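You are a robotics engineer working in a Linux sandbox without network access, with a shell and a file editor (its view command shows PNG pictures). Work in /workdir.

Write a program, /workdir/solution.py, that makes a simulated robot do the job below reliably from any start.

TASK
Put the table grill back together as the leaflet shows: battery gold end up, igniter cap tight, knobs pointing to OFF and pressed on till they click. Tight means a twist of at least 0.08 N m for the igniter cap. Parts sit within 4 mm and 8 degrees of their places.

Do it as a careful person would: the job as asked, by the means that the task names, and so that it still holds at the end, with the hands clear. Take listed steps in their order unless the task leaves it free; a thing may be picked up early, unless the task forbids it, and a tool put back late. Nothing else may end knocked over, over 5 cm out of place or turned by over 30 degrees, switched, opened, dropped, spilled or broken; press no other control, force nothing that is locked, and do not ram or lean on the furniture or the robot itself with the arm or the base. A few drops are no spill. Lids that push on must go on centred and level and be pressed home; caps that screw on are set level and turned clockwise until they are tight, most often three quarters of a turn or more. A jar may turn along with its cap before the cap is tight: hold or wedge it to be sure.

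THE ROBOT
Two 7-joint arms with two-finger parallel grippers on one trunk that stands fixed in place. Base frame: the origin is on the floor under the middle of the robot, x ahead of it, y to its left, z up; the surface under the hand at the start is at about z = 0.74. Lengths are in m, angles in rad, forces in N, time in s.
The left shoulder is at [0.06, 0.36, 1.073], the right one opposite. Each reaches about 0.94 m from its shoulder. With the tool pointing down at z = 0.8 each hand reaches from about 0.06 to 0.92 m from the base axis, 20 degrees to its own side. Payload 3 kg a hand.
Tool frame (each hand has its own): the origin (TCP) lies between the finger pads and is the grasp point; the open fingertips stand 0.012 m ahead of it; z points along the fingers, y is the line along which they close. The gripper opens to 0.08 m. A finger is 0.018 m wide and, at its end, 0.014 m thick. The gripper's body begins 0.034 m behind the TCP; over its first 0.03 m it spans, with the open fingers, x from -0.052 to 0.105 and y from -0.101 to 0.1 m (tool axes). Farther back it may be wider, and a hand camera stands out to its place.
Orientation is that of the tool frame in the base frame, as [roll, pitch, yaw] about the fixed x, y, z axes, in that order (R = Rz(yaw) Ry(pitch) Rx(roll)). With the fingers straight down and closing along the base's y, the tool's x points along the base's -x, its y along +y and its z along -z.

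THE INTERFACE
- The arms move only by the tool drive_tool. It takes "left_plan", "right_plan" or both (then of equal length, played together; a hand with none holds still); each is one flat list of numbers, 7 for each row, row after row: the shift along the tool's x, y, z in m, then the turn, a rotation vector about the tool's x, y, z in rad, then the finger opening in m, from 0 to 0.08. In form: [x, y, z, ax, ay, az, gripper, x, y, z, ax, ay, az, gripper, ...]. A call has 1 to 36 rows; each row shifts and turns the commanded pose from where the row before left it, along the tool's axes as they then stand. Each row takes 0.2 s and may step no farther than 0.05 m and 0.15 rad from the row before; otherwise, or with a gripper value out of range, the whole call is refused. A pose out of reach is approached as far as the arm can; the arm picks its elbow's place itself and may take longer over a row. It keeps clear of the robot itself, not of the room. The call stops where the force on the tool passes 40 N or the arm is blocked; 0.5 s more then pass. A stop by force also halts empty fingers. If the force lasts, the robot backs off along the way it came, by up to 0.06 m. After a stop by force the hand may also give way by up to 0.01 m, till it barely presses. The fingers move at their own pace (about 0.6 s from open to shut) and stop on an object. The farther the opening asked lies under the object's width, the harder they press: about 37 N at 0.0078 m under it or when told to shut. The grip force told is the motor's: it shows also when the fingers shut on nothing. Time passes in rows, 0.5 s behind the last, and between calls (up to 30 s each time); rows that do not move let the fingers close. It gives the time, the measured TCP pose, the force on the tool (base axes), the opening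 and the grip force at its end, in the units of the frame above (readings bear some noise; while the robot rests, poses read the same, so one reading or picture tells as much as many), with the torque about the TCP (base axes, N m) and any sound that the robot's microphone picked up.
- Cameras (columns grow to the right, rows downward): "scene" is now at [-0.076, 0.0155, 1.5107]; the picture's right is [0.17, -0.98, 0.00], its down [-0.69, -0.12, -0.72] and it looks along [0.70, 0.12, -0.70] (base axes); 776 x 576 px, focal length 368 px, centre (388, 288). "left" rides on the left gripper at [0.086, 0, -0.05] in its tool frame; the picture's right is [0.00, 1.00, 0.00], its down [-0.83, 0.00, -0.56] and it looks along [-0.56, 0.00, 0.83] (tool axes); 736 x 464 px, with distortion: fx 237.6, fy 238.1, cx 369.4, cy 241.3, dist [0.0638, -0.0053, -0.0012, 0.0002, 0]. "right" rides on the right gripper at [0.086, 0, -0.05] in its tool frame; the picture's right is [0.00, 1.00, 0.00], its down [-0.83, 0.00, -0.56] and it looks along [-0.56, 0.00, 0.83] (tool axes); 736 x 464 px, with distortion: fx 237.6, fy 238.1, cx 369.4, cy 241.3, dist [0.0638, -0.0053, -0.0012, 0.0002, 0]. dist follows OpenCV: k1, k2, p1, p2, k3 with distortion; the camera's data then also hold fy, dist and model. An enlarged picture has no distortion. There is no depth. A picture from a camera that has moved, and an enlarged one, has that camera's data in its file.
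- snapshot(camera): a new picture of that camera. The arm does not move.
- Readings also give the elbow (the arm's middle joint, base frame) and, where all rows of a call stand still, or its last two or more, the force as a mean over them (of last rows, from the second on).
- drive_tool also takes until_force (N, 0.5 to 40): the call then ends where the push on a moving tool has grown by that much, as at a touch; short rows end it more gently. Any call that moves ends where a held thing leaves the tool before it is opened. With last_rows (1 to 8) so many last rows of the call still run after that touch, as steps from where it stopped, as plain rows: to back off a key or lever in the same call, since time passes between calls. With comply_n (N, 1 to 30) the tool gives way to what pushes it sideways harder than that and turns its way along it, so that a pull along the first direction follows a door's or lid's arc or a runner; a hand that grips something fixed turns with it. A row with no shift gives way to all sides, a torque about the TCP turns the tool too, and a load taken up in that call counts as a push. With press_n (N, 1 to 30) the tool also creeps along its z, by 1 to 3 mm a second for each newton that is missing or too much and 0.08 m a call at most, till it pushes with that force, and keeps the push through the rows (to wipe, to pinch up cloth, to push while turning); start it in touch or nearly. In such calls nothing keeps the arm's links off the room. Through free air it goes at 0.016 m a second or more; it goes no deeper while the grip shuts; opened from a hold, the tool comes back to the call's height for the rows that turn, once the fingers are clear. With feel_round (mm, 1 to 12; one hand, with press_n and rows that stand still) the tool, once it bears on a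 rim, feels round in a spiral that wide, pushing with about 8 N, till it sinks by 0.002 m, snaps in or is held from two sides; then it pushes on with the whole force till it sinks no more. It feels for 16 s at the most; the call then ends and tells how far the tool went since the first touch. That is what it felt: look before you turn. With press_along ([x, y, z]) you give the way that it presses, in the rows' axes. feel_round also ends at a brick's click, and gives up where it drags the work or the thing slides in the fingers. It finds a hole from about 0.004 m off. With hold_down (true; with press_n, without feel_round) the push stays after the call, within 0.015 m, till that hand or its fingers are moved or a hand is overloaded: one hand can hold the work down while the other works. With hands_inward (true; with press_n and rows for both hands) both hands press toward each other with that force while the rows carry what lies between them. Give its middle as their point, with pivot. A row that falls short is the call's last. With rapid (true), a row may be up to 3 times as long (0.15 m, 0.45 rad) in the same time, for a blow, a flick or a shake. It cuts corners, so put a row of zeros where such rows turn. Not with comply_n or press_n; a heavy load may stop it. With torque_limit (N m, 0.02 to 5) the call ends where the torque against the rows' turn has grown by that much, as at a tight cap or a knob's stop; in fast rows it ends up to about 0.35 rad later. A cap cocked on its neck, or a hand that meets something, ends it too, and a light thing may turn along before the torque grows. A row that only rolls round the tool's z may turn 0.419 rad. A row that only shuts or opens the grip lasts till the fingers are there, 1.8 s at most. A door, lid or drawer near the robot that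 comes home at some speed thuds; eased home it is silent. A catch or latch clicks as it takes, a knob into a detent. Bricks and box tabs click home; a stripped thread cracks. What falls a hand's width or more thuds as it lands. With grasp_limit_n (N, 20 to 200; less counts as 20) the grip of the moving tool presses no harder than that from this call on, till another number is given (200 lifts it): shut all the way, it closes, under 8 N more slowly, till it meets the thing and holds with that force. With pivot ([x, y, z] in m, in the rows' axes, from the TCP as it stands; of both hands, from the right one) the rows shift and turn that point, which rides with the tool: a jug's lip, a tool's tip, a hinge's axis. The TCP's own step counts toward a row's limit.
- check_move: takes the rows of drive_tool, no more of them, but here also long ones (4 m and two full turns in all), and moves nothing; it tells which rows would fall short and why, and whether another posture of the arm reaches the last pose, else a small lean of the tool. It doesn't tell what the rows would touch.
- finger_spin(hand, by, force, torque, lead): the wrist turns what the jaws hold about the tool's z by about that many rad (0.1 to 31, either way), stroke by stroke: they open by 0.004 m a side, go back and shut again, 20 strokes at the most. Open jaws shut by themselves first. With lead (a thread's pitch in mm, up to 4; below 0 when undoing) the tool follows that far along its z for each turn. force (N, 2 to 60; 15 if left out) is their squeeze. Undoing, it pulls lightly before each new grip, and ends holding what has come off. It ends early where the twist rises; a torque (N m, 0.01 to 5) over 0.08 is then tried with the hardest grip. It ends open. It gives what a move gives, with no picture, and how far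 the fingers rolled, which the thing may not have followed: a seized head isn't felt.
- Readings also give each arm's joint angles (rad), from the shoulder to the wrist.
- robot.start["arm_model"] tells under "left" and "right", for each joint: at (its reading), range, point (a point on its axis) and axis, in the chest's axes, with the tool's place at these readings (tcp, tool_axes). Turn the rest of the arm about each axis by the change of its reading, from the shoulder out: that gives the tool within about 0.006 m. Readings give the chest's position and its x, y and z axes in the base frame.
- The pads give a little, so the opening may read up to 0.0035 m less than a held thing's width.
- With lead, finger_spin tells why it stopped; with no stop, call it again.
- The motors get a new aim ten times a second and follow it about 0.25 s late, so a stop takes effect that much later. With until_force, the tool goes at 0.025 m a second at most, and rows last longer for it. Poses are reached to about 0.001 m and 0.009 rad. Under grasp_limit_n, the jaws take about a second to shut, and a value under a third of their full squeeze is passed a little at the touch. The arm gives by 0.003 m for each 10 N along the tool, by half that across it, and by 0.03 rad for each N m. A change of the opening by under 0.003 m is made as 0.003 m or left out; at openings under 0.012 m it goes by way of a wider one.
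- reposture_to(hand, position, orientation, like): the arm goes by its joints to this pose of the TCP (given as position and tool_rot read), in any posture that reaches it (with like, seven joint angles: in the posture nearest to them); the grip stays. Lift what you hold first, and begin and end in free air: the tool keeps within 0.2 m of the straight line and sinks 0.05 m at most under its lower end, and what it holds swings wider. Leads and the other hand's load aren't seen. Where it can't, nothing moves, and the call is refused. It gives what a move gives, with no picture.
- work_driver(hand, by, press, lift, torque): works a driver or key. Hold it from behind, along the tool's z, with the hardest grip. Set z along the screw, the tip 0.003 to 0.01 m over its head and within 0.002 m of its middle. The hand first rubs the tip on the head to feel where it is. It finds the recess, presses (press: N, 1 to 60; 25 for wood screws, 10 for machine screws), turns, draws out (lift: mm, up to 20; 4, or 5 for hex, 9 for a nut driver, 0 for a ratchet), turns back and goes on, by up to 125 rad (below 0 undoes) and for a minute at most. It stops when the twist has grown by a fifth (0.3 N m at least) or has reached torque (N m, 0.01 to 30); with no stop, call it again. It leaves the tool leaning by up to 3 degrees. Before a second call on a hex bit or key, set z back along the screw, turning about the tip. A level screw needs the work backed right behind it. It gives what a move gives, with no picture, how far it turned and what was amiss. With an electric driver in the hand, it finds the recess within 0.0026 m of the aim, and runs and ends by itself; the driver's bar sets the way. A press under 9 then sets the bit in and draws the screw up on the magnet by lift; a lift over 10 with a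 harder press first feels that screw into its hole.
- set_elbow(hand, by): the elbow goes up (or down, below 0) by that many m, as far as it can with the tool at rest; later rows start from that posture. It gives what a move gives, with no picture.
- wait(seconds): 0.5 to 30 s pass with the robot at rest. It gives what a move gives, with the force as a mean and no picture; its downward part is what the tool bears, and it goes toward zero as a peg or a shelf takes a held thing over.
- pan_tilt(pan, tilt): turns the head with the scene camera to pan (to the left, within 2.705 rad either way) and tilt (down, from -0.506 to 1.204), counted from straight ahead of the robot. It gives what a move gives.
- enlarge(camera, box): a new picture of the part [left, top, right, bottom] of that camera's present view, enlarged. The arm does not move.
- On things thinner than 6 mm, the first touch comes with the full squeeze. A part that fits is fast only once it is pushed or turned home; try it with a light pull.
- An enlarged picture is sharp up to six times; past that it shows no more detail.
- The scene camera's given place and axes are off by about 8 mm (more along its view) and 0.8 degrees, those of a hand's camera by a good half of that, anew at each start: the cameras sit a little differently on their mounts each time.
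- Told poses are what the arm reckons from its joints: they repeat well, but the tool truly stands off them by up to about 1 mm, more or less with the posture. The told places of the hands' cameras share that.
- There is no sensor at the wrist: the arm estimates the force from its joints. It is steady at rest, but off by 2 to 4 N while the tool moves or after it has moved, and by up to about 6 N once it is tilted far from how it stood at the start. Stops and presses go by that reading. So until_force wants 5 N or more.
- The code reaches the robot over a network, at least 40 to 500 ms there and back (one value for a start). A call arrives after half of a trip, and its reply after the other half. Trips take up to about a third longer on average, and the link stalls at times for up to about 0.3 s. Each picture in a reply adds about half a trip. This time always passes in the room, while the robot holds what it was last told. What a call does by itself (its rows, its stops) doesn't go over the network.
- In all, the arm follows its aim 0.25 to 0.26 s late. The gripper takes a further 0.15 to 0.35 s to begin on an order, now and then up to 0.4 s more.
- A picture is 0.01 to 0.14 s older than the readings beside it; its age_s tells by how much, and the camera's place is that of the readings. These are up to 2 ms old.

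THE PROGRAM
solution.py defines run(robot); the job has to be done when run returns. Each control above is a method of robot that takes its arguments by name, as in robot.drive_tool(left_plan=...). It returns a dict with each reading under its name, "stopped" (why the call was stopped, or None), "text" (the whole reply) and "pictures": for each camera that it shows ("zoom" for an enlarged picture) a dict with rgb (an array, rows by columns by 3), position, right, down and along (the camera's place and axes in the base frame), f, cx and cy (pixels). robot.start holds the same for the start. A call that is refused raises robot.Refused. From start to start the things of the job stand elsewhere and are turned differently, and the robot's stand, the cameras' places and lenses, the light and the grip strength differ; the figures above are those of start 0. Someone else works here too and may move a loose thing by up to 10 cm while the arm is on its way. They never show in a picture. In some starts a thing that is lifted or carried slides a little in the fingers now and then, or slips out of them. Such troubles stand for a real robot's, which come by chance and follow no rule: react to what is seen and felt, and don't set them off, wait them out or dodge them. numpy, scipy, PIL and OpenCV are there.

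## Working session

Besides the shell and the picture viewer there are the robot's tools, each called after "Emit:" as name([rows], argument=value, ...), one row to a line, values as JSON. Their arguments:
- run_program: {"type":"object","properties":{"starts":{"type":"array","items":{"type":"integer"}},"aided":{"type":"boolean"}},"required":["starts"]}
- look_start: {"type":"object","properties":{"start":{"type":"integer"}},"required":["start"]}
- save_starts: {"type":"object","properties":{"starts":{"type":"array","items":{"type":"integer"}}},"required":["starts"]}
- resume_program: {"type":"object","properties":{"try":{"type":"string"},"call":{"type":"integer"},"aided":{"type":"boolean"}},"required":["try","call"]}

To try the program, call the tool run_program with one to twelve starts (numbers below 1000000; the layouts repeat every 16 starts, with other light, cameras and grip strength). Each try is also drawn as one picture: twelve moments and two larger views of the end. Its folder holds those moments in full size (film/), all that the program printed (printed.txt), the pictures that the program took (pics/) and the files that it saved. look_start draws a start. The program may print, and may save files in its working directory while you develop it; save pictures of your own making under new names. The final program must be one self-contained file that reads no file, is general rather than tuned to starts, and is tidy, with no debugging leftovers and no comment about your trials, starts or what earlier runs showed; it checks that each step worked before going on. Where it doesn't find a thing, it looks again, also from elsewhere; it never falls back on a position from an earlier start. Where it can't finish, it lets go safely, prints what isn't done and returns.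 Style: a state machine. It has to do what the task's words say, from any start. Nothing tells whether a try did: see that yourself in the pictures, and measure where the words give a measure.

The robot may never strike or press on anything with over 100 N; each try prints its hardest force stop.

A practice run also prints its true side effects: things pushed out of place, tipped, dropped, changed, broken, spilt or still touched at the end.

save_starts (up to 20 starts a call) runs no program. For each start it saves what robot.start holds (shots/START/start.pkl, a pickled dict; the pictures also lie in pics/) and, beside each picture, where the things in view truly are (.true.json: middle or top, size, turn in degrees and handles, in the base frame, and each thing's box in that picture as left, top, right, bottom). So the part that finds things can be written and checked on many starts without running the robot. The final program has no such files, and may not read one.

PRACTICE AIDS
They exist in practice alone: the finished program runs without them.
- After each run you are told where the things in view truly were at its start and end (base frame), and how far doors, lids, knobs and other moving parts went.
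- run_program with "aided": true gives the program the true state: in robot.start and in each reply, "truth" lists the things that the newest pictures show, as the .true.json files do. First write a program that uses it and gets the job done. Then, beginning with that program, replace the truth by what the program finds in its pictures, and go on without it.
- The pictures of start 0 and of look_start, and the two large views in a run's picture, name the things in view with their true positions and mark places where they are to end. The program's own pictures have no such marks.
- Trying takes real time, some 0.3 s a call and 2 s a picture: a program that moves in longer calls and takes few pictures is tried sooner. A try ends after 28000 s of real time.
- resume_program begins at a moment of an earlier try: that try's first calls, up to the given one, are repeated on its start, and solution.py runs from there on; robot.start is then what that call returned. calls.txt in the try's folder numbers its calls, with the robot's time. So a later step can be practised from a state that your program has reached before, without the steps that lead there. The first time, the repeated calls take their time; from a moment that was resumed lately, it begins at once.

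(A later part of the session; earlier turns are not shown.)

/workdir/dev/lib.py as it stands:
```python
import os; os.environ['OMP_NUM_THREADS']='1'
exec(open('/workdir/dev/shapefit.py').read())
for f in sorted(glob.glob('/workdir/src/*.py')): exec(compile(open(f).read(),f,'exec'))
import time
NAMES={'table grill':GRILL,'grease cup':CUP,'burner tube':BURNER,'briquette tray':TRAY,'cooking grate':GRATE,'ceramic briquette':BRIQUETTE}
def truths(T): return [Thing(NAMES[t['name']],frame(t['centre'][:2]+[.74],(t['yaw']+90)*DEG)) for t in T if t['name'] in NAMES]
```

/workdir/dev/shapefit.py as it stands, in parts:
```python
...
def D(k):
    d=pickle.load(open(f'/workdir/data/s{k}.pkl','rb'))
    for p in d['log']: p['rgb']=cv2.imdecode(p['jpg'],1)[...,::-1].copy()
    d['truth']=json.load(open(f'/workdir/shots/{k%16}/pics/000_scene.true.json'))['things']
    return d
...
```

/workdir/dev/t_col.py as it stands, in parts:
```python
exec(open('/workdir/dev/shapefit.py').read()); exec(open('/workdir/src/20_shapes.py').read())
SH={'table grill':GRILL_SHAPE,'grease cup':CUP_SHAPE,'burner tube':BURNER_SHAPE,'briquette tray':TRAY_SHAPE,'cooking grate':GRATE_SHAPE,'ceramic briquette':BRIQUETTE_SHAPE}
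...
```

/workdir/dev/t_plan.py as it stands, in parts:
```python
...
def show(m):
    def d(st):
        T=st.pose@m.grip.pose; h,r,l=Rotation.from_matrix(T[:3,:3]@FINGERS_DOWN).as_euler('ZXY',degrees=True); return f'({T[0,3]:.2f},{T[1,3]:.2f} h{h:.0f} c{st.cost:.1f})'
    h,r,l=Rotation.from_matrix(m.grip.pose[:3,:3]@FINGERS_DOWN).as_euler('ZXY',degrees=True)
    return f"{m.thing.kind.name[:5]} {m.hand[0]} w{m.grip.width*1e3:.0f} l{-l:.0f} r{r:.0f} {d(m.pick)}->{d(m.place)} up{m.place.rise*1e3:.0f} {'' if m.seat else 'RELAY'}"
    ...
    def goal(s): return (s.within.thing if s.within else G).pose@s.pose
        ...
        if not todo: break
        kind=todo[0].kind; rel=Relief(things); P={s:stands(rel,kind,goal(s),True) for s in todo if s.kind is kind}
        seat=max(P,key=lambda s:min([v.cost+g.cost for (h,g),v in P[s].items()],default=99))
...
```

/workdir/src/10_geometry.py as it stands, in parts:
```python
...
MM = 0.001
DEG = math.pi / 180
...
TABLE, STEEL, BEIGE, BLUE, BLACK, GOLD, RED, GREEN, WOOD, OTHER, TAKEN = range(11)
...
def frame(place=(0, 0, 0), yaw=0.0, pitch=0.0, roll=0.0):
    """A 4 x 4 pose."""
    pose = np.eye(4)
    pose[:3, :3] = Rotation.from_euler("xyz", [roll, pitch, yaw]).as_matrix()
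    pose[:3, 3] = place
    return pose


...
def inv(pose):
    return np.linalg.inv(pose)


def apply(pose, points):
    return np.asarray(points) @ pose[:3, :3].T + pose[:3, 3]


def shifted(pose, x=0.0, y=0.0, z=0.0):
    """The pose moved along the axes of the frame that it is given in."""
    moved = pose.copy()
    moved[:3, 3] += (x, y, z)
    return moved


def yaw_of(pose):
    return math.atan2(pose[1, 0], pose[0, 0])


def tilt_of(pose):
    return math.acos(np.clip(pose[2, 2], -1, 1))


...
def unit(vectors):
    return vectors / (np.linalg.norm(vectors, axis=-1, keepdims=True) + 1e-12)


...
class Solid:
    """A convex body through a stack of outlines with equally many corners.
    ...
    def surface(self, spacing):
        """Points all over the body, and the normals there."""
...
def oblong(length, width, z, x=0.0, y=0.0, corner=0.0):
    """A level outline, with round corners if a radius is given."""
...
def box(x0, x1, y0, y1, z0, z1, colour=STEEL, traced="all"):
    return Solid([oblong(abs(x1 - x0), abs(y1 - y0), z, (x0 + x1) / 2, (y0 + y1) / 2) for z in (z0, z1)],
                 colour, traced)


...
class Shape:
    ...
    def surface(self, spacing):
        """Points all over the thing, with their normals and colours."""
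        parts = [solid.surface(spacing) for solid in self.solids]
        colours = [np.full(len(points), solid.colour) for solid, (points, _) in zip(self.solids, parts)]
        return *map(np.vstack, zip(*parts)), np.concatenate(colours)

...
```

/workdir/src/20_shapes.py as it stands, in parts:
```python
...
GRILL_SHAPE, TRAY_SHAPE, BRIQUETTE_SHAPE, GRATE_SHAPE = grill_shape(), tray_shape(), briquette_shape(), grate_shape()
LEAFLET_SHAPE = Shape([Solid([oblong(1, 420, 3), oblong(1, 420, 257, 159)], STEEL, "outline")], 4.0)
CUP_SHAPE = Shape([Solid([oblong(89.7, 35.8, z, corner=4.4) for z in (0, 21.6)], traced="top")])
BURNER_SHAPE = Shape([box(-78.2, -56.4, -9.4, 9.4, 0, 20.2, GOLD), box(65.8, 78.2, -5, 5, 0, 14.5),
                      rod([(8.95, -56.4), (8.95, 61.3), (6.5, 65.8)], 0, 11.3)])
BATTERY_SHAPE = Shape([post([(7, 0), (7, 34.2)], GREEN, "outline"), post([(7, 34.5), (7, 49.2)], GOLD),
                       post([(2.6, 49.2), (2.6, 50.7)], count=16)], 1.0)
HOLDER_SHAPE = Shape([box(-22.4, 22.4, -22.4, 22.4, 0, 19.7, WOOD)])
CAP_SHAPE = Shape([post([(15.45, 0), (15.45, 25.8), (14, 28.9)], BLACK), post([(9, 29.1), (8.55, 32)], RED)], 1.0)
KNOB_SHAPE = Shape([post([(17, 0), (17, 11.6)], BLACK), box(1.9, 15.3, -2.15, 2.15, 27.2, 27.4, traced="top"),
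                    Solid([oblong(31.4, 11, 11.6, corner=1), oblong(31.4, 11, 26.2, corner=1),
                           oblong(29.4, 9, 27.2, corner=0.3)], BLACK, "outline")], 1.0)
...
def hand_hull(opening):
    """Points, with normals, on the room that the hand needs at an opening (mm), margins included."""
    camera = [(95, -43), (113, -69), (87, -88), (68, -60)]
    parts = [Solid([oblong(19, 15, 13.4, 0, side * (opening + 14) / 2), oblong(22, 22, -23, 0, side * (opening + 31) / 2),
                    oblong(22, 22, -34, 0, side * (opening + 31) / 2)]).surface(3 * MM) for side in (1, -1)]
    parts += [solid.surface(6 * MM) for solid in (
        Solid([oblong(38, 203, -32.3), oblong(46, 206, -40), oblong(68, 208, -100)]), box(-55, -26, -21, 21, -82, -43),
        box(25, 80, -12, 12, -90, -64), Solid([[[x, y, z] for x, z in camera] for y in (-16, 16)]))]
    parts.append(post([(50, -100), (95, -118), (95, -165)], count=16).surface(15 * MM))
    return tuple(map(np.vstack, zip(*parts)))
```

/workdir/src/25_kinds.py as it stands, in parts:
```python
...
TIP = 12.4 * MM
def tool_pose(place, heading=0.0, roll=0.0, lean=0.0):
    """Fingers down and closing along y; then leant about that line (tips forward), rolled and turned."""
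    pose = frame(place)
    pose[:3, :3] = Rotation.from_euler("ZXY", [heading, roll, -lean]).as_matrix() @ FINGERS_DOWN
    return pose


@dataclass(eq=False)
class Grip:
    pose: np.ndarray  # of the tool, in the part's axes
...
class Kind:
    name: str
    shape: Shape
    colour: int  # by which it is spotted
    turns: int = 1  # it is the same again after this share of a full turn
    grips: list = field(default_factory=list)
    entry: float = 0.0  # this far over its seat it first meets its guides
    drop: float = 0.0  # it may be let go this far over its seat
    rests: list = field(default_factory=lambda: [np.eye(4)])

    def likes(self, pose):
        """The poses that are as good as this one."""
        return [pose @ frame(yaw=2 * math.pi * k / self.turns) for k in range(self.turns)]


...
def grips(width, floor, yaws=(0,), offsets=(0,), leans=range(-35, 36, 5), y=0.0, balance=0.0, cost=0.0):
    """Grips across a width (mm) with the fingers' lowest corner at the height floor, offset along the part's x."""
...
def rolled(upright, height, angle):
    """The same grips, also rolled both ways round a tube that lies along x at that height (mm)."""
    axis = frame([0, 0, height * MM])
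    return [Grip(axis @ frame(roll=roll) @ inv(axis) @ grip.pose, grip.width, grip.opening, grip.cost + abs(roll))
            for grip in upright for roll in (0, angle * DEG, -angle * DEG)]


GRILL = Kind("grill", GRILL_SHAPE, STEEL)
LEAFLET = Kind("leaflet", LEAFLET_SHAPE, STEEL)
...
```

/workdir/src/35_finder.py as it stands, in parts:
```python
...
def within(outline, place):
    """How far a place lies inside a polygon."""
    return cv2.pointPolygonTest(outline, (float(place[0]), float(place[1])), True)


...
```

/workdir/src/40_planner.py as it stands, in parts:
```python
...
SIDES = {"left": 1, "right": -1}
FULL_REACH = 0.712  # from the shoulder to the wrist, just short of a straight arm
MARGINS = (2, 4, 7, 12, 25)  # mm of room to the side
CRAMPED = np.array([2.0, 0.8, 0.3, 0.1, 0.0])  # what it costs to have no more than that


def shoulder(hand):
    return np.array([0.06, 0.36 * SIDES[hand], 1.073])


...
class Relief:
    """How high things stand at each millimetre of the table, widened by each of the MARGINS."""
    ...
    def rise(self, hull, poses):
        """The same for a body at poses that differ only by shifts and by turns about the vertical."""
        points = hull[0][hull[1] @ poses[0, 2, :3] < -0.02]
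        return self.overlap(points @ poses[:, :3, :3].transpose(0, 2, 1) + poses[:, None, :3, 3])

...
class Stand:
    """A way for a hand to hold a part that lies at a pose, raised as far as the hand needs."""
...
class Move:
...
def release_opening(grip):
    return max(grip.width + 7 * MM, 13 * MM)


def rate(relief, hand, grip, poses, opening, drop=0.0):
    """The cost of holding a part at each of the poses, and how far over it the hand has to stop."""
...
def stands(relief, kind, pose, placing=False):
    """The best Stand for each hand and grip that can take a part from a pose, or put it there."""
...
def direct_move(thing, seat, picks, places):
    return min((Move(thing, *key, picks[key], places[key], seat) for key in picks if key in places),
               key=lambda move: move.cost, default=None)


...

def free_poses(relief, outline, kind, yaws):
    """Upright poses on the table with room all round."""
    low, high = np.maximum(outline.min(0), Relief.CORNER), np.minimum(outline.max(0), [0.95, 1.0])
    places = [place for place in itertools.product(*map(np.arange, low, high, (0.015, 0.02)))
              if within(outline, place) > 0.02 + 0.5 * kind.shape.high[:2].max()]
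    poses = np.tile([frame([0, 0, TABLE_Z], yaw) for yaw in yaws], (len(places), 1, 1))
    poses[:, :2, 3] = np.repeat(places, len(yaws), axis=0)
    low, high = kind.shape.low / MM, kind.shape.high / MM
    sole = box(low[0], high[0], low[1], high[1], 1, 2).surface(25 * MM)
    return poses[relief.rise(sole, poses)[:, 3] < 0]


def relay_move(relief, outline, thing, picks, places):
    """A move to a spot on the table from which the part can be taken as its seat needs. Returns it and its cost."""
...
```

View /workdir/pics/t2.png

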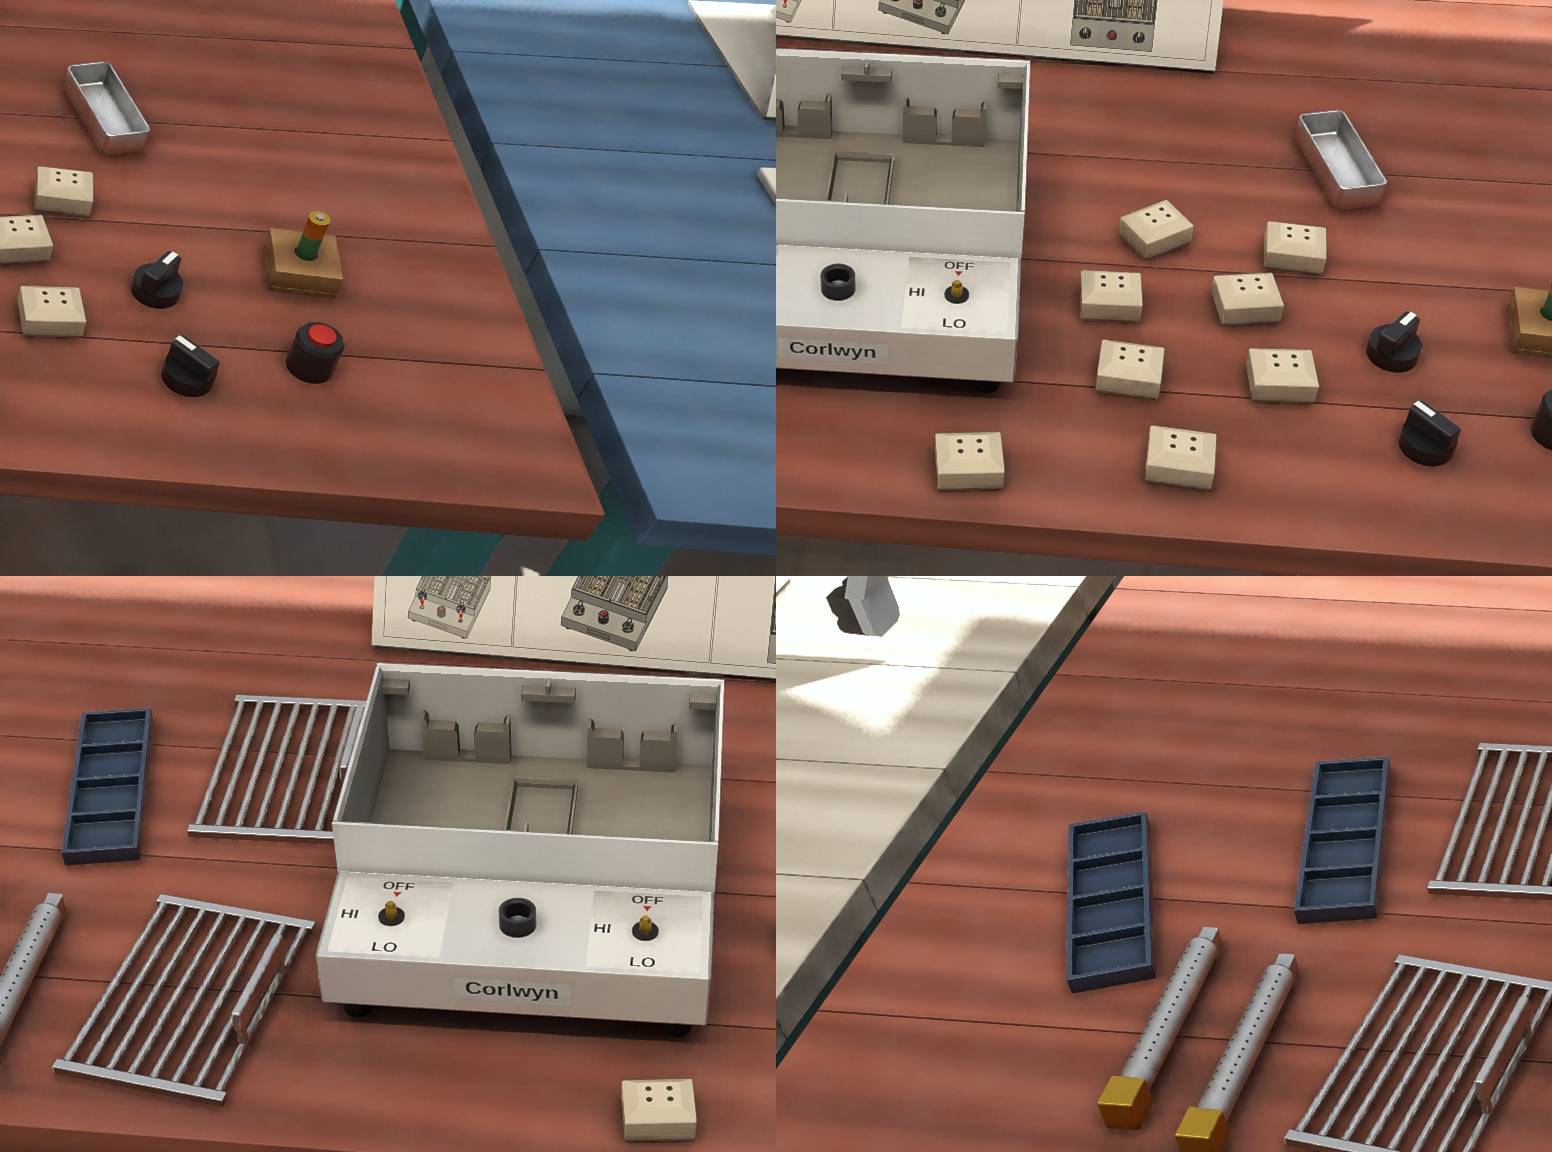

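```bash
cd /workdir && python3 - <<'E'
import re
def sub(f,a,b,n=1):
    s=open(f).read(); assert a in s,(f,a); open(f,'w').write(s.replace(a,b,n))
sub('src/20_shapes.py','''    parts = [Solid([oblong(19, 15, 13.4, 0, side * (opening + 14) / 2), oblong(22, 22, -23, 0, side * (opening + 31) / 2),
                    oblong(22, 22, -34, 0, side * (opening + 31) / 2)]).surface(3 * MM) for side in (1, -1)]
''','''    finger = [(17.6, 0, 14.2, 13.4), (21, 4, 25.4, -23), (21, 4, 26, -34)]
    parts = [Solid([oblong(width, outer - inner, z, 0, side * (opening + inner + outer) / 2)
                    for width, inner, outer, z in finger]).surface(3 * MM) for side in (1, -1)]
''')
sub('src/20_shapes.py',' at an opening (mm), margins included.',' at an opening (mm).')
sub('src/40_planner.py','''MARGINS = (2, 4, 7, 12, 25)  # mm of room to the side
CRAMPED = np.array([2.0, 0.8, 0.3, 0.1, 0.0])''','''MARGINS = (2, 4, 7, 12, 25)  # mm of room to the side
CRAMPED = np.array([2.5, 1.0, 0.4, 0.1, 0.0])''')
sub('src/40_planner.py','max(grip.width + 7 * MM, 13 * MM)','max(grip.width + (4 if grip.width > 45 * MM else 6) * MM, 13 * MM)')
s=open('src/25_kinds.py').read()
a=s.index('GRILL = Kind'); b=s.index('@dataclass(eq=False)\nclass Seat')
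s=s[:a]+'''def touches(*spots):
    """Ways to set the shut fingertips on spots (mm) of a part's top, so as to slide it."""
    return [Grip(tool_pose(np.array(spot) * MM, heading * DEG, roll * DEG) @ frame([0, 0, -TIP]), 0.0, 0.0,
                 abs(roll) / 8 + math.hypot(*spot[:2]) / 100)
            for spot, heading, roll in itertools.product(spots, range(0, 360, 15), (0, 8, -8))]


GRILL = Kind("grill", GRILL_SHAPE, STEEL)
LEAFLET = Kind("leaflet", LEAFLET_SHAPE, STEEL)
HOLDER = Kind("battery holder", HOLDER_SHAPE, WOOD, 4)
CUP = Kind("grease cup", CUP_SHAPE, STEEL, 2, grips(35.8, 8, offsets=range(-30, 31, 10)), [], 4 * MM, 12 * MM)
BURNER = Kind("burner", BURNER_SHAPE, GOLD, 1,
              rolled(grips(17.9, 6.5, (0, 180), range(-42, 29, 14), balance=-10), 11.3, 8),
              touches((-67, 0, 20.2)), 23 * MM, 19 * MM)
TRAY = Kind("tray", TRAY_SHAPE, BLUE, 2, grips(49.8, 2, offsets=range(-60, 61, 15)),
            touches((0, 0, 11.5), (38.5, 0, 11.5), (-38.5, 0, 11.5)), 8 * MM, 6 * MM)
BRIQUETTE = Kind("briquette", BRIQUETTE_SHAPE, BEIGE, 2,
                 grips(40.9, 7, offsets=(-8, 0, 8)) + grips(33.1, 7, (90,), cost=0.5),
                 touches((0, 0, 22.6)), 9 * MM, 4.5 * MM)
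GRATE = Kind("grate", GRATE_SHAPE, STEEL, 1, grips(5.2, 17, (0, 180), range(-24, 25, 12), y=-48.6),
             touches((0, 14, 7.1), (55, 14, 7.1), (-55, 14, 7.1)), 10 * MM, 2 * MM)
BATTERY = Kind("battery", BATTERY_SHAPE, GOLD, 24, grips(14, 33), [], 48 * MM, 25 * MM, [frame([0, 0, 4 * MM])])
CAP = Kind("igniter cap", CAP_SHAPE, BLACK, 24, grips(30.9, 13), [], 11 * MM)
KNOB = Kind("knob", KNOB_SHAPE, BLACK, 1, grips(11, 13, (0, 180)), touches((0, 0, 27.2)), 10 * MM)


'''+s[b:]
s=s.replace('''    grips: list = field(default_factory=list)
''','''    grips: list = field(default_factory=list)
    touches: list = field(default_factory=list)
''')
open('src/25_kinds.py','w').write(s)
sub('src/40_planner.py','''    low, high = kind.shape.low / MM, kind.shape.high / MM
    sole = box(low[0], high[0], low[1], high[1], 1, 2).surface(25 * MM)
    return poses[relief.rise(sole, poses)[:, 3] < 0]
''','''    return poses[relief.rise(sole(kind, 20 * MM), poses)[:, 3] < 0]
''')
sub('src/40_planner.py','''def free_poses(''','''def sole(kind, spacing):
    """Points all over the oblong that a part takes up on the table."""
    low, high = kind.shape.low / MM, kind.shape.high / MM
    return box(low[0], high[0], low[1], high[1], 1, 2).surface(spacing)


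def free_poses(''')
open('src/40_planner.py','a').write('''

def slide_move(relief, outline, thing):
    """A straight slide, under the shut fingertips, to where there is room to grip a part."""
    kind, lengths = thing.kind, np.arange(18) * 0.012
    tracks = []
    for bearing in np.arange(16) * math.pi / 8:
        poses = np.array([shifted(thing.pose, length * math.cos(bearing), length * math.sin(bearing))
                          for length in lengths])
        clear = relief.rise(sole(kind, 5 * MM), poses) < 0
        free = [number == 0 or clear[number, min(number - 1, 2)] and within(outline, pose[:3, 3]) > 0.07
                for number, pose in enumerate(poses)]
        tracks += [poses[:count] for count in range(3, (free + [False]).index(False) + 1)]
    if not tracks or tilt_of(thing.pose) > 0.1:
        return None
    ends = np.array([track[-1] for track in tracks])
    easy = sorted(kind.grips, key=lambda grip: grip.cost)[:16]
    after = np.min([grip.cost + rate(relief, hand, grip, ends @ flip, grip.opening)[0]
                    for hand, grip, flip in itertools.product(SIDES, easy, kind.likes(np.eye(4)))], axis=0)
    after = 2 * after + [0.04 * len(track) for track in tracks]
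    moves = []
    for number in np.argsort(after)[:min(8, np.isfinite(after).sum())]:
        track = tracks[number]
        way = unit(apply(inv(track[0]), track[-1, :3, 3]))
        for hand, touch in itertools.product(SIDES, kind.touches):
            lever = touch.pose[:3, 3] * [1, 1, 0]
            swerve = (np.linalg.norm(lever) - lever @ way) / 0.02
            moves.append(Move(thing, hand, touch, Stand(rate(relief, hand, touch, track, 0)[0].max(), track[0], 0.0),
                              Stand(after[number] + swerve, track[-1], 0.0)))
    return min((move for move in moves if np.isfinite(move.cost)), key=lambda move: move.cost, default=None)


def next_move(things, loose, outline, goals):
    """Picks the hardest of the seats (goals maps them to poses) and a move that brings a loose part nearer to it."""
    def cheapest(options):
        return min((stand.cost + grip.cost for (_, grip), stand in options.items()), default=np.inf)

    kind, relief = loose[0].kind, Relief(things)
    options = {seat: places for seat, goal in goals.items() if (places := stands(relief, kind, goal, True))}
    if not options:
        return None
    seat = max(options, key=lambda seat: cheapest(options[seat]))
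    reliefs = {thing: Relief([other for other in things if other is not thing]) for thing in loose}
    picks = {thing: stands(reliefs[thing], kind, thing.pose) for thing in loose}
    direct = min(filter(None, (direct_move(thing, seat, picks[thing], options[seat]) for thing in loose)),
                 key=lambda move: move.cost, default=None)
    if direct and direct.cost < cheapest(options[seat]) + DETOUR:
        return direct
    for thing in sorted(loose, key=lambda thing: cheapest(picks[thing])):
        relay, cost = relay_move(reliefs[thing], outline, thing, picks[thing], options[seat])
        if direct and direct.cost < cost + DETOUR / 2:
            return direct
        if move := relay or slide_move(reliefs[thing], outline, thing):
            return move
    return None
''')
sub('src/40_planner.py','''

def shoulder(''','''DETOUR = 3.0  # what it costs to lay a part down on the way


def shoulder(''')
s=open('dev/t_plan.py').read()
a=s.index("        kind=todo[0]")
s=s[:a]+'''        kind=todo[0].kind; loose=[t for t in things if t.kind is kind and not any(s.thing is t for s in seats)]; t1=time.time()
        m=next_move(things,loose,out,{s:goal(s) for s in todo if s.kind is kind})
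        if not m: print('  NO MOVE',kind.name); todo[0].thing=loose[0]; loose[0].pose=goal(todo[0]); continue
        if m.cost>3 or not m.seat or kind in(CUP,BURNER): print('  ',show(m),round(time.time()-t1),'s')
        m.thing.pose=m.place.pose
        if m.seat: m.seat.thing=m.thing
    print('  time',round(time.time()-t0),'moves',it)
'''
open('dev/t_plan.py','w').write(s)
E
(python3 dev/t_plan.py 6 0 > /tmp/p1.txt 2>&1 &) ; python3 dev/t_plan.py 1 2; sleep 5; cat /tmp/p1.txt
python3 - <<'E'
exec(open('/workdir/dev/shapefit.py').read())
d=D(0)
for p in d['log'][:2]+d['log'][7:9]: print(p['tag'],{k:np.round(v,3).tolist() for k,v in p.items() if k in('along','f','cx','cy','age_s')})
print(d['cams']['left']); print(list(d['start']))
E
```

```text
== start 1 [0.738 0.197]
   greas r w36 l-0 r0 (0.78,-0.17 h7 c0.1)->(0.56,0.06 h-0 c0.0) up0 RELAY 1 s
   greas l w36 l5 r0 (0.58,0.06 h-0 c0.2)->(0.77,0.20 h-3 c0.5) up0  1 s
   burne l w18 l-0 r-8 (0.67,0.61 h-10 c0.0)->(0.76,0.14 h-3 c0.9) up6  2 s
   burne l w18 l-0 r8 (0.58,0.49 h4 c0.4)->(0.76,0.25 h-3 c0.9) up6  1 s
   tray l w50 l15 r0 (0.83,0.63 h10 c0.3)->(0.75,0.25 h-3 c2.5) up0  0 s
   briqu r w33 l10 r0 (0.69,-0.02 h84 c0.1)->(0.66,-0.04 h60 c0.0) up0 RELAY 2 s
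   briqu r w33 l10 r0 (0.75,0.00 h99 c0.7)->(0.69,-0.04 h45 c0.0) up0 RELAY 1 s
  NO MOVE briquette
   grate l w0 l-0 r0 (0.82,0.43 h-52 c0.1)->(0.79,0.51 h-52 c0.4) up0 RELAY 4 s
   ignit r w31 l-0 r0 (0.64,-0.26 h60 c0.0)->(0.62,-0.10 h90 c0.0) up0 RELAY 1 s
  time 28 moves 24
== start 2 [0.766 0.048]
   greas r w36 l15 r0 (0.83,-0.34 h2 c0.0)->(0.78,0.04 h-19 c2.0) up5  0 s
   burne l w18 l5 r-8 (0.71,0.45 h-2 c0.1)->(0.76,-0.01 h-19 c1.2) up8  2 s
   burne l w18 l5 r8 (0.71,0.39 h-11 c0.1)->(0.79,0.10 h-19 c1.1) up7  1 s
   tray l w50 l20 r0 (0.89,0.37 h-3 c0.5)->(0.75,-0.01 h-19 c2.7) up2  1 s
   briqu r w33 l-0 r0 (0.70,-0.13 h79 c0.1)->(0.63,-0.17 h15 c0.0) up0 RELAY 2 s
   briqu r w33 l-0 r0 (0.76,-0.21 h86 c0.1)->(0.75,-0.23 h120 c0.0) up0 RELAY 1 s
   briqu r w0 l-0 r0 (0.78,-0.15 h58 c0.4)->(0.75,-0.22 h58 c0.4) up0 RELAY 2 s
   briqu r w41 l-0 r0 (0.75,-0.22 h-2 c0.1)->(0.60,-0.17 h90 c0.0) up0 RELAY 1 s
   briqu r w33 l15 r0 (0.83,-0.16 h82 c0.7)->(0.60,-0.15 h15 c0.0) up0 RELAY 1 s
   grate l w5 l-0 r0 (0.68,0.25 h175 c0.2)->(0.76,0.31 h-45 c0.0) up0 RELAY 1 s
  NO MOVE grate
  time 28 moves 25
== start 6 [ 0.787 -0.01 ]
   greas r w36 l10 r0 (0.84,-0.30 h13 c0.4)->(0.79,-0.01 h-0 c1.5) up6  1 s
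   burne l w18 l15 r8 (0.69,0.35 h-3 c0.4)->(0.81,0.05 h0 c1.5) up11  2 s
   burne l w18 l20 r-8 (0.69,0.41 h1 c0.3)->(0.80,-0.07 h-0 c3.1) up16  1 s
   tray l w50 l15 r0 (0.79,0.48 h-14 c0.0)->(0.81,0.05 h-0 c2.7) up0  1 s
   tray l w50 l20 r0 (0.86,0.35 h0 c0.1)->(0.78,-0.07 h-0 c3.2) up2  0 s
   briqu l w41 l-30 r0 (0.65,-0.17 h176 c1.3)->(0.83,0.05 h180 c1.0) up2  2 s
   briqu r w0 l-0 r-8 (0.84,-0.20 h105 c0.3)->(0.81,-0.26 h105 c0.5) up0 RELAY 3 s
   briqu r w33 l25 r0 (0.78,-0.18 h100 c0.1)->(0.74,-0.23 h135 c0.0) up0 RELAY 1 s
  NO MOVE briquette
   grate l w5 l10 r0 (0.68,0.17 h-6 c0.1)->(0.65,0.22 h-60 c0.0) up0 RELAY 1 s
   grate l w0 l-0 r8 (0.85,0.25 h-91 c0.4)->(0.72,0.30 h-91 c0.6) up0 RELAY 3 s
   grate l w5 l-0 r0 (0.77,0.24 h-1 c0.0)->(0.65,0.16 h-15 c0.0) up0 RELAY 1 s
  time 27 moves 24
== start 0 [0.749 0.182]
   greas r w36 l20 r0 (0.88,-0.17 h19 c0.9)->(0.63,-0.13 h180 c0.0) up0 RELAY 0 s
   greas l w36 l-0 r0 (0.59,-0.13 h-0 c0.2)->(0.78,0.18 h5 c0.5) up0  1 s
   burne l w18 l-0 r-8 (0.61,0.54 h4 c0.1)->(0.78,0.13 h5 c0.9) up6  3 s
   burne l w18 l-0 r8 (0.60,0.48 h3 c0.1)->(0.77,0.24 h5 c0.9) up6  1 s
   briqu r w41 l25 r0 (0.81,-0.03 h38 c0.6)->(0.76,0.13 h5 c2.0) up2  1 s
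   briqu r w33 l10 r0 (0.67,-0.02 h88 c0.1)->(0.65,-0.05 h30 c0.0) up0 RELAY 1 s
   briqu r w33 l10 r0 (0.74,0.00 h94 c0.2)->(0.68,-0.07 h60 c0.0) up0 RELAY 1 s
   grate l w0 l-0 r0 (0.80,0.39 h-85 c0.0)->(0.70,0.49 h-85 c1.1) up0 RELAY 4 s
   ignit r w31 l-0 r0 (0.67,-0.28 h45 c0.0)->(0.60,-0.15 h90 c0.0) up0 RELAY 1 s
  time 25 moves 24
wide {'along': [0.705, 0.124, -0.698], 'f': 517.0, 'cx': 356.4, 'cy': 343.4, 'age_s': 0.036}
tile {'along': [0.705, 0.124, -0.698], 'f': 1549.1, 'cx': -328.8, 'cy': 235.4, 'age_s': 0.026}
grill {'along': [0.553, -0.117, -0.825], 'f': 248.6, 'cx': 369.3, 'cy': 238.1, 'age_s': 0.018}
fingers {'along': [0.553, -0.117, -0.825], 'f': 501.7, 'cx': 366.9, 'cy': -3.4, 'age_s': 0.037}
{'position': array([0.472, 0.305, 1.125]), 'right': array([0.001, 1.   , 0.   ]), 'down': array([ 0.827, -0.001,  0.563]), 'along': array([ 0.563, -0.   , -0.827]), 'f': 237.6, 'cx': 369.4, 'cy': 241.3, 'fy': 238.1, 'dist': array([ 0.064, -0.005, -0.001,  0.   ,  0.   ]), 'model': 'radial', 'age_s': 0.035}
['stopped', 'text', 'time', 'left_position', 'left_tool_rot', 'left_force', 'left_torque', 'left_gripper_width', 'left_gripper_force', 'left_joint angles', 'left_elbow', 'right_position', 'right_tool_rot', 'right_force', 'right_torque', 'right_gripper_width', 'right_gripper_force', 'right_joint angles', 'right_elbow', 'chest position', 'chest axes', 'head pan, tilt', 'truth', 'arm_model']
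```

```bash
cd /workdir && python3 - <<'E'
s=open('dev/t_plan.py').read()
s=s.replace("print('  NO MOVE',kind.name);","print('  NO MOVE',kind.name,[(t.pose[:2,3].round(3),round(yaw_of(t.pose)/DEG),apply(inv(G.pose),t.pose[:3,3]).round(3),len(stands(Relief([u for u in things if u is not t]),kind,t.pose))) for t in loose],[(s.pose[:2,3],s.within and s.within.pose[1,3],len(stands(Relief(things),kind,goal(s),True))) for s in todo if s.kind is kind]); pickle.dump((out,[(t.kind.name,t.pose) for t in things],things.index(loose[0])),open(f'/tmp/nomove{k}.pkl','wb'));")
open('dev/t_plan.py','w').write(s)
E
(python3 dev/t_plan.py 6 > /tmp/p1.txt 2>&1 &) ; python3 dev/t_plan.py 1 2 | grep NO; grep NO /tmp/p1.txt
```

```text
  NO MOVE briquette [(array([0.81 , 0.029]), 31, array([ 0.081, -0.164,  0.   ]), 0)] [(array([0.019, 0.   ]), np.float64(0.056600000000000004), 68)]
  NO MOVE grate [(array([0.935, 0.251]), -2, array([0.093, 0.247, 0.   ]), 0)] [(array([ 0.038, -0.057]), None, 312)]
  NO MOVE briquette [(array([ 0.9  , -0.191]), 35, array([ 0.113, -0.181,  0.   ]), 0)] [(array([-0.058,  0.   ]), np.float64(-0.056600000000000004), 56)]
```

```bash
cd /workdir && cat > dev/ed.py <<'E'
def sub(f,a,b,n=1):
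    s=open(f).read(); assert a in s,(f,a); open(f,'w').write(s.replace(a,b,n))
def cut(f,a,b,new):
    """replace from the start of a up to (not including) b"""
    s=open(f).read(); i=s.index(a); j=s.index(b,i+1) if b else len(s); open(f,'w').write(s[:i]+new+s[j:])
E
python3 - <<'E'
exec(open('dev/ed.py').read())
import re
cut('src/25_kinds.py','def touches','GRILL = Kind','')
s=open('src/25_kinds.py').read()
s=re.sub(r'touches\((\(.*?\))\)',r'[\1]',s)
s=s.replace("touches: list = field(default_factory=list)","tops: list = field(default_factory=list)  # spots (mm) by which fingertips can slide it along")
open('src/25_kinds.py','w').write(s)
sub('src/40_planner.py','def slide_move(','''def touches(hand, thing):
    """Ways to set the shut fingertips on top of a part."""
    bearing = math.atan2(*(thing.pose[:3, 3] - shoulder(hand))[1::-1])
    return [Grip(inv(thing.pose) @ tool_pose(apply(thing.pose, np.array(top) * MM), bearing, lean=lean * DEG)
                 @ frame([0, 0, -TIP - 0.2 * lean * MM], spin * DEG), 0.0, 0.0, lean / 10)
            for top, lean, spin in itertools.product(thing.kind.tops, range(0, 31, 6), range(0, 360, 15))]


def slide_move(''')
cut('src/40_planner.py','    moves = []\n    for number in np.argsort(after)','    return min((move for move in moves','''    moves, ways = [], [(hand, touch) for hand in SIDES for touch in touches(hand, thing)]
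    for number in np.argsort(after)[:min(8, np.isfinite(after).sum())]:
        track = tracks[number]
        ahead = unit(apply(inv(track[0]), track[-1, :3, 3]))
        for hand, touch in ways:
            lever = touch.pose[:3, 3] * [1, 1, 0]
            swerve = (1.2 * np.linalg.norm(lever) - lever @ ahead) / 0.02
            moves.append(Move(thing, hand, touch, Stand(rate(relief, hand, touch, track, 0)[0].max(), track[0], 0.0),
                              Stand(after[number] + swerve, track[-1], 0.0)))
''')
s=open('dev/t_plan.py').read()
s=s.replace("if m.cost>3 or not m.seat or kind in(CUP,BURNER)","if m.cost>4.5 or m.grip.width==0")
open('dev/t_plan.py','w').write(s)
E
grep -n "Kind(" -A1 src/25_kinds.py | head -30
(python3 dev/t_plan.py 6 3 4 5 > /tmp/p1.txt 2>&1 &) ; python3 dev/t_plan.py 1 2 7 0; sleep 10; cat /tmp/p1.txt
```

```text
66:GRILL = Kind("grill", GRILL_SHAPE, STEEL)
67:LEAFLET = Kind("leaflet", LEAFLET_SHAPE, STEEL)
68:HOLDER = Kind("battery holder", HOLDER_SHAPE, WOOD, 4)
69:CUP = Kind("grease cup", CUP_SHAPE, STEEL, 2, grips(35.8, 8, offsets=range(-30, 31, 10)), [], 4 * MM, 12 * MM)
70:BURNER = Kind("burner", BURNER_SHAPE, GOLD, 1,
71-              rolled(grips(17.9, 6.5, (0, 180), range(-42, 29, 14), balance=-10), 11.3, 8),
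--
73:TRAY = Kind("tray", TRAY_SHAPE, BLUE, 2, grips(49.8, 2, offsets=range(-60, 61, 15)),
74-            [(0, 0, 11.5), (38.5, 0, 11.5), (-38.5, 0, 11.5)], 8 * MM, 6 * MM)
75:BRIQUETTE = Kind("briquette", BRIQUETTE_SHAPE, BEIGE, 2,
76-                 grips(40.9, 7, offsets=(-8, 0, 8)) + grips(33.1, 7, (90,), cost=0.5),
--
78:GRATE = Kind("grate", GRATE_SHAPE, STEEL, 1, grips(5.2, 17, (0, 180), range(-24, 25, 12), y=-48.6),
79-             [(0, 14, 7.1), (55, 14, 7.1), (-55, 14, 7.1)], 10 * MM, 2 * MM)
80:BATTERY = Kind("battery", BATTERY_SHAPE, GOLD, 24, grips(14, 33), [], 48 * MM, 25 * MM, [frame([0, 0, 4 * MM])])
81:CAP = Kind("igniter cap", CAP_SHAPE, BLACK, 24, grips(30.9, 13), [], 11 * MM)
82:KNOB = Kind("knob", KNOB_SHAPE, BLACK, 1, grips(11, 13, (0, 180)), [(0, 0, 27.2)], 10 * MM)
83-
== start 1 [0.738 0.197]
   briqu r w0 l13 r-21 (0.80,0.03 h85 c1.5)->(0.73,-0.05 h85 c0.6) up0 RELAY 4 s
   grate l w0 l-0 r0 (0.82,0.43 h-56 c0.1)->(0.79,0.51 h-56 c0.6) up0 RELAY 8 s
  time 35 moves 25
== start 2 [0.766 0.048]
   briqu r w0 l-0 r0 (0.78,-0.15 h61 c0.4)->(0.75,-0.22 h61 c0.4) up0 RELAY 3 s
   grate l w0 l6 r10 (0.88,0.27 h-67 c0.8)->(0.78,0.37 h-67 c1.7) up0 RELAY 6 s
  time 33 moves 26
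== start 7 [0.709 0.08 ]
   grate l w0 l-0 r0 (0.66,0.32 h-51 c0.0)->(0.66,0.39 h-51 c0.5) up0 RELAY 6 s
  time 29 moves 23
== start 0 [0.749 0.182]
   grate l w0 l2 r6 (0.85,0.39 h-74 c0.4)->(0.81,0.50 h-74 c0.7) up0 RELAY 8 s
  time 28 moves 24
== start 6 [ 0.787 -0.01 ]
   tray l w50 l20 r0 (0.86,0.35 h0 c0.1)->(0.78,-0.07 h-0 c3.2) up2  0 s
   briqu r w0 l2 r-6 (0.84,-0.20 h87 c0.4)->(0.81,-0.26 h87 c0.5) up0 RELAY 5 s
   briqu r w0 l7 r-23 (0.89,-0.19 h85 c0.9)->(0.80,-0.29 h85 c0.6) up0 RELAY 3 s
   grate l w0 l4 r4 (0.85,0.25 h-53 c0.6)->(0.72,0.30 h-53 c1.2) up0 RELAY 7 s
  time 34 moves 25
== start 3 [0.743 0.15 ]
   grate l w0 l-0 r0 (0.81,0.38 h-59 c0.0)->(0.73,0.47 h-59 c1.5) up0 RELAY 7 s
  time 30 moves 25
== start 4 [0.746 0.041]
  time 30 moves 27
== start 5 [0.713 0.092]
  NO MOVE briquette [(array([ 0.83 , -0.072]), 27, array([ 0.123, -0.16 ,  0.   ]), 0)] [(array([0.019, 0.   ]), np.float64(0.056600000000000004), 72)]
   grate l w0 l-0 r0 (0.67,0.32 h-65 c0.0)->(0.67,0.41 h-65 c0.6) up0 RELAY 6 s
   grate l w0 l-0 r0 (0.83,0.34 h-48 c0.3)->(0.76,0.41 h-48 c1.3) up0 RELAY 7 s
  time 39 moves 24
```

```bash
cd /workdir && python3 - <<'E'
exec(open('dev/ed.py').read())
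cut('src/40_planner.py','def touches','def slide_move(','''def touches(relief, thing):
    """The best ways, as hands and grips, to set shut fingertips on top of a part."""
    found = []
    for hand, top in itertools.product(SIDES, thing.kind.tops):
        top, costs = apply(thing.pose, np.array(top) * MM), {}
        bearing = math.atan2(*(top - shoulder(hand))[1::-1])
        for roll, lean, spin in itertools.product(range(-24, 25, 12), range(0, 31, 6), range(0, 360, 15)):
            tilt = math.hypot(roll, lean)
            tool = tool_pose(top, bearing, roll * DEG, lean * DEG) @ frame([0, 0, -TIP - 0.2 * tilt * MM], spin * DEG)
            touch = Grip(inv(thing.pose) @ tool, 0.0, 0.0, tilt / 10)
            costs[touch] = touch.cost + rate(relief, hand, touch, thing.pose[None], 0)[0][0]
        found += [(hand, touch) for touch in sorted(costs, key=costs.get)[:40] if np.isfinite(costs[touch])]
    return found


''')
sub('src/40_planner.py','[(hand, touch) for hand in SIDES for touch in touches(hand, thing)]','touches(relief, thing)')
E
python3 dev/t_plan.py 5; grep -rn "sound\|click\|thud" runs/00*/printed.txt | head -5; sed -n 1,40p runs/004_start0/printed.txt | cut -c1-300
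```

```text
== start 5 [0.713 0.092]
   briqu r w0 l17 r-14 (0.83,-0.08 h92 c0.5)->(0.78,-0.18 h92 c0.5) up0 RELAY 2 s
   grate l w0 l-0 r0 (0.67,0.32 h-64 c0.0)->(0.67,0.41 h-64 c0.6) up0 RELAY 4 s
   grate l w0 l-0 r0 (0.83,0.34 h-47 c0.3)->(0.76,0.41 h-47 c1.3) up0 RELAY 3 s
  time 32 moves 26
go right [ 0.5  -0.35  1.05] err [-0.5  0.1  0. ] [ 3.5921 -2.0011 -0.5891] F [0.6, 2.7, 0.2] w 0.08 None []
go left [0.7841 0.1248 0.98  ] err [-0.7152  0.057   0.9   ] [ 3.1084  3.2772 -2.447 ] F [1.5, -1.0, 0.0] w 0.08 None []
go left [0.6992 0.1776 0.94  ] err [ 0.4097 -0.4422 -0.9   ] [-4.7854 -9.4539  0.301 ] F [1.4, -0.1, -0.9] w 0.08 None []
go left [0.6693 0.175  0.9   ] err [ 0.2956 -0.5275  0.6   ] [-0.832   4.9457  3.2068] F [0.1, -0.2, -1.4] w 0.08 None []
go left [0.7403 0.2816 0.94  ] err [-0.8844 -0.1195 -0.5   ] [ 2.9117  5.4248 -5.8501] F [0.5, -1.2, 1.0] w 0.08 None []
go left [0.7534 0.1322 0.94  ] err [1.1422 0.8097 0.2   ] [-4.2188  0.8593  7.3294] F [1.0, 0.3, -0.1] w 0.08 None []
go left [0.749 0.182 0.94 ] err [ 0.5 -0.7  0.2] [ 2.1393 -3.5115 -5.8555] F [-0.1, -0.3, -0.9] w 0.08 None []
go left [0.7464 0.2119 0.94  ] err [-0.1853 -0.0858 -0.    ] [5.9151 1.7085 0.1499] F [0.8, -1.0, -1.4] w 0.08 None []
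go left [0.749 0.182 0.94 ] err [ 0.1 -0.3  0.6] [-3.0409 -2.7677  3.1373] F [0.9, 0.3, -0.7] w 0.08 None []
go left [0.7191 0.1794 0.91  ] err [-0.1142 -0.2853  0.1   ] [-0.4908 -1.0471 -1.7417] F [0.5, 0.7, 1.3] w 0.08 None []
```

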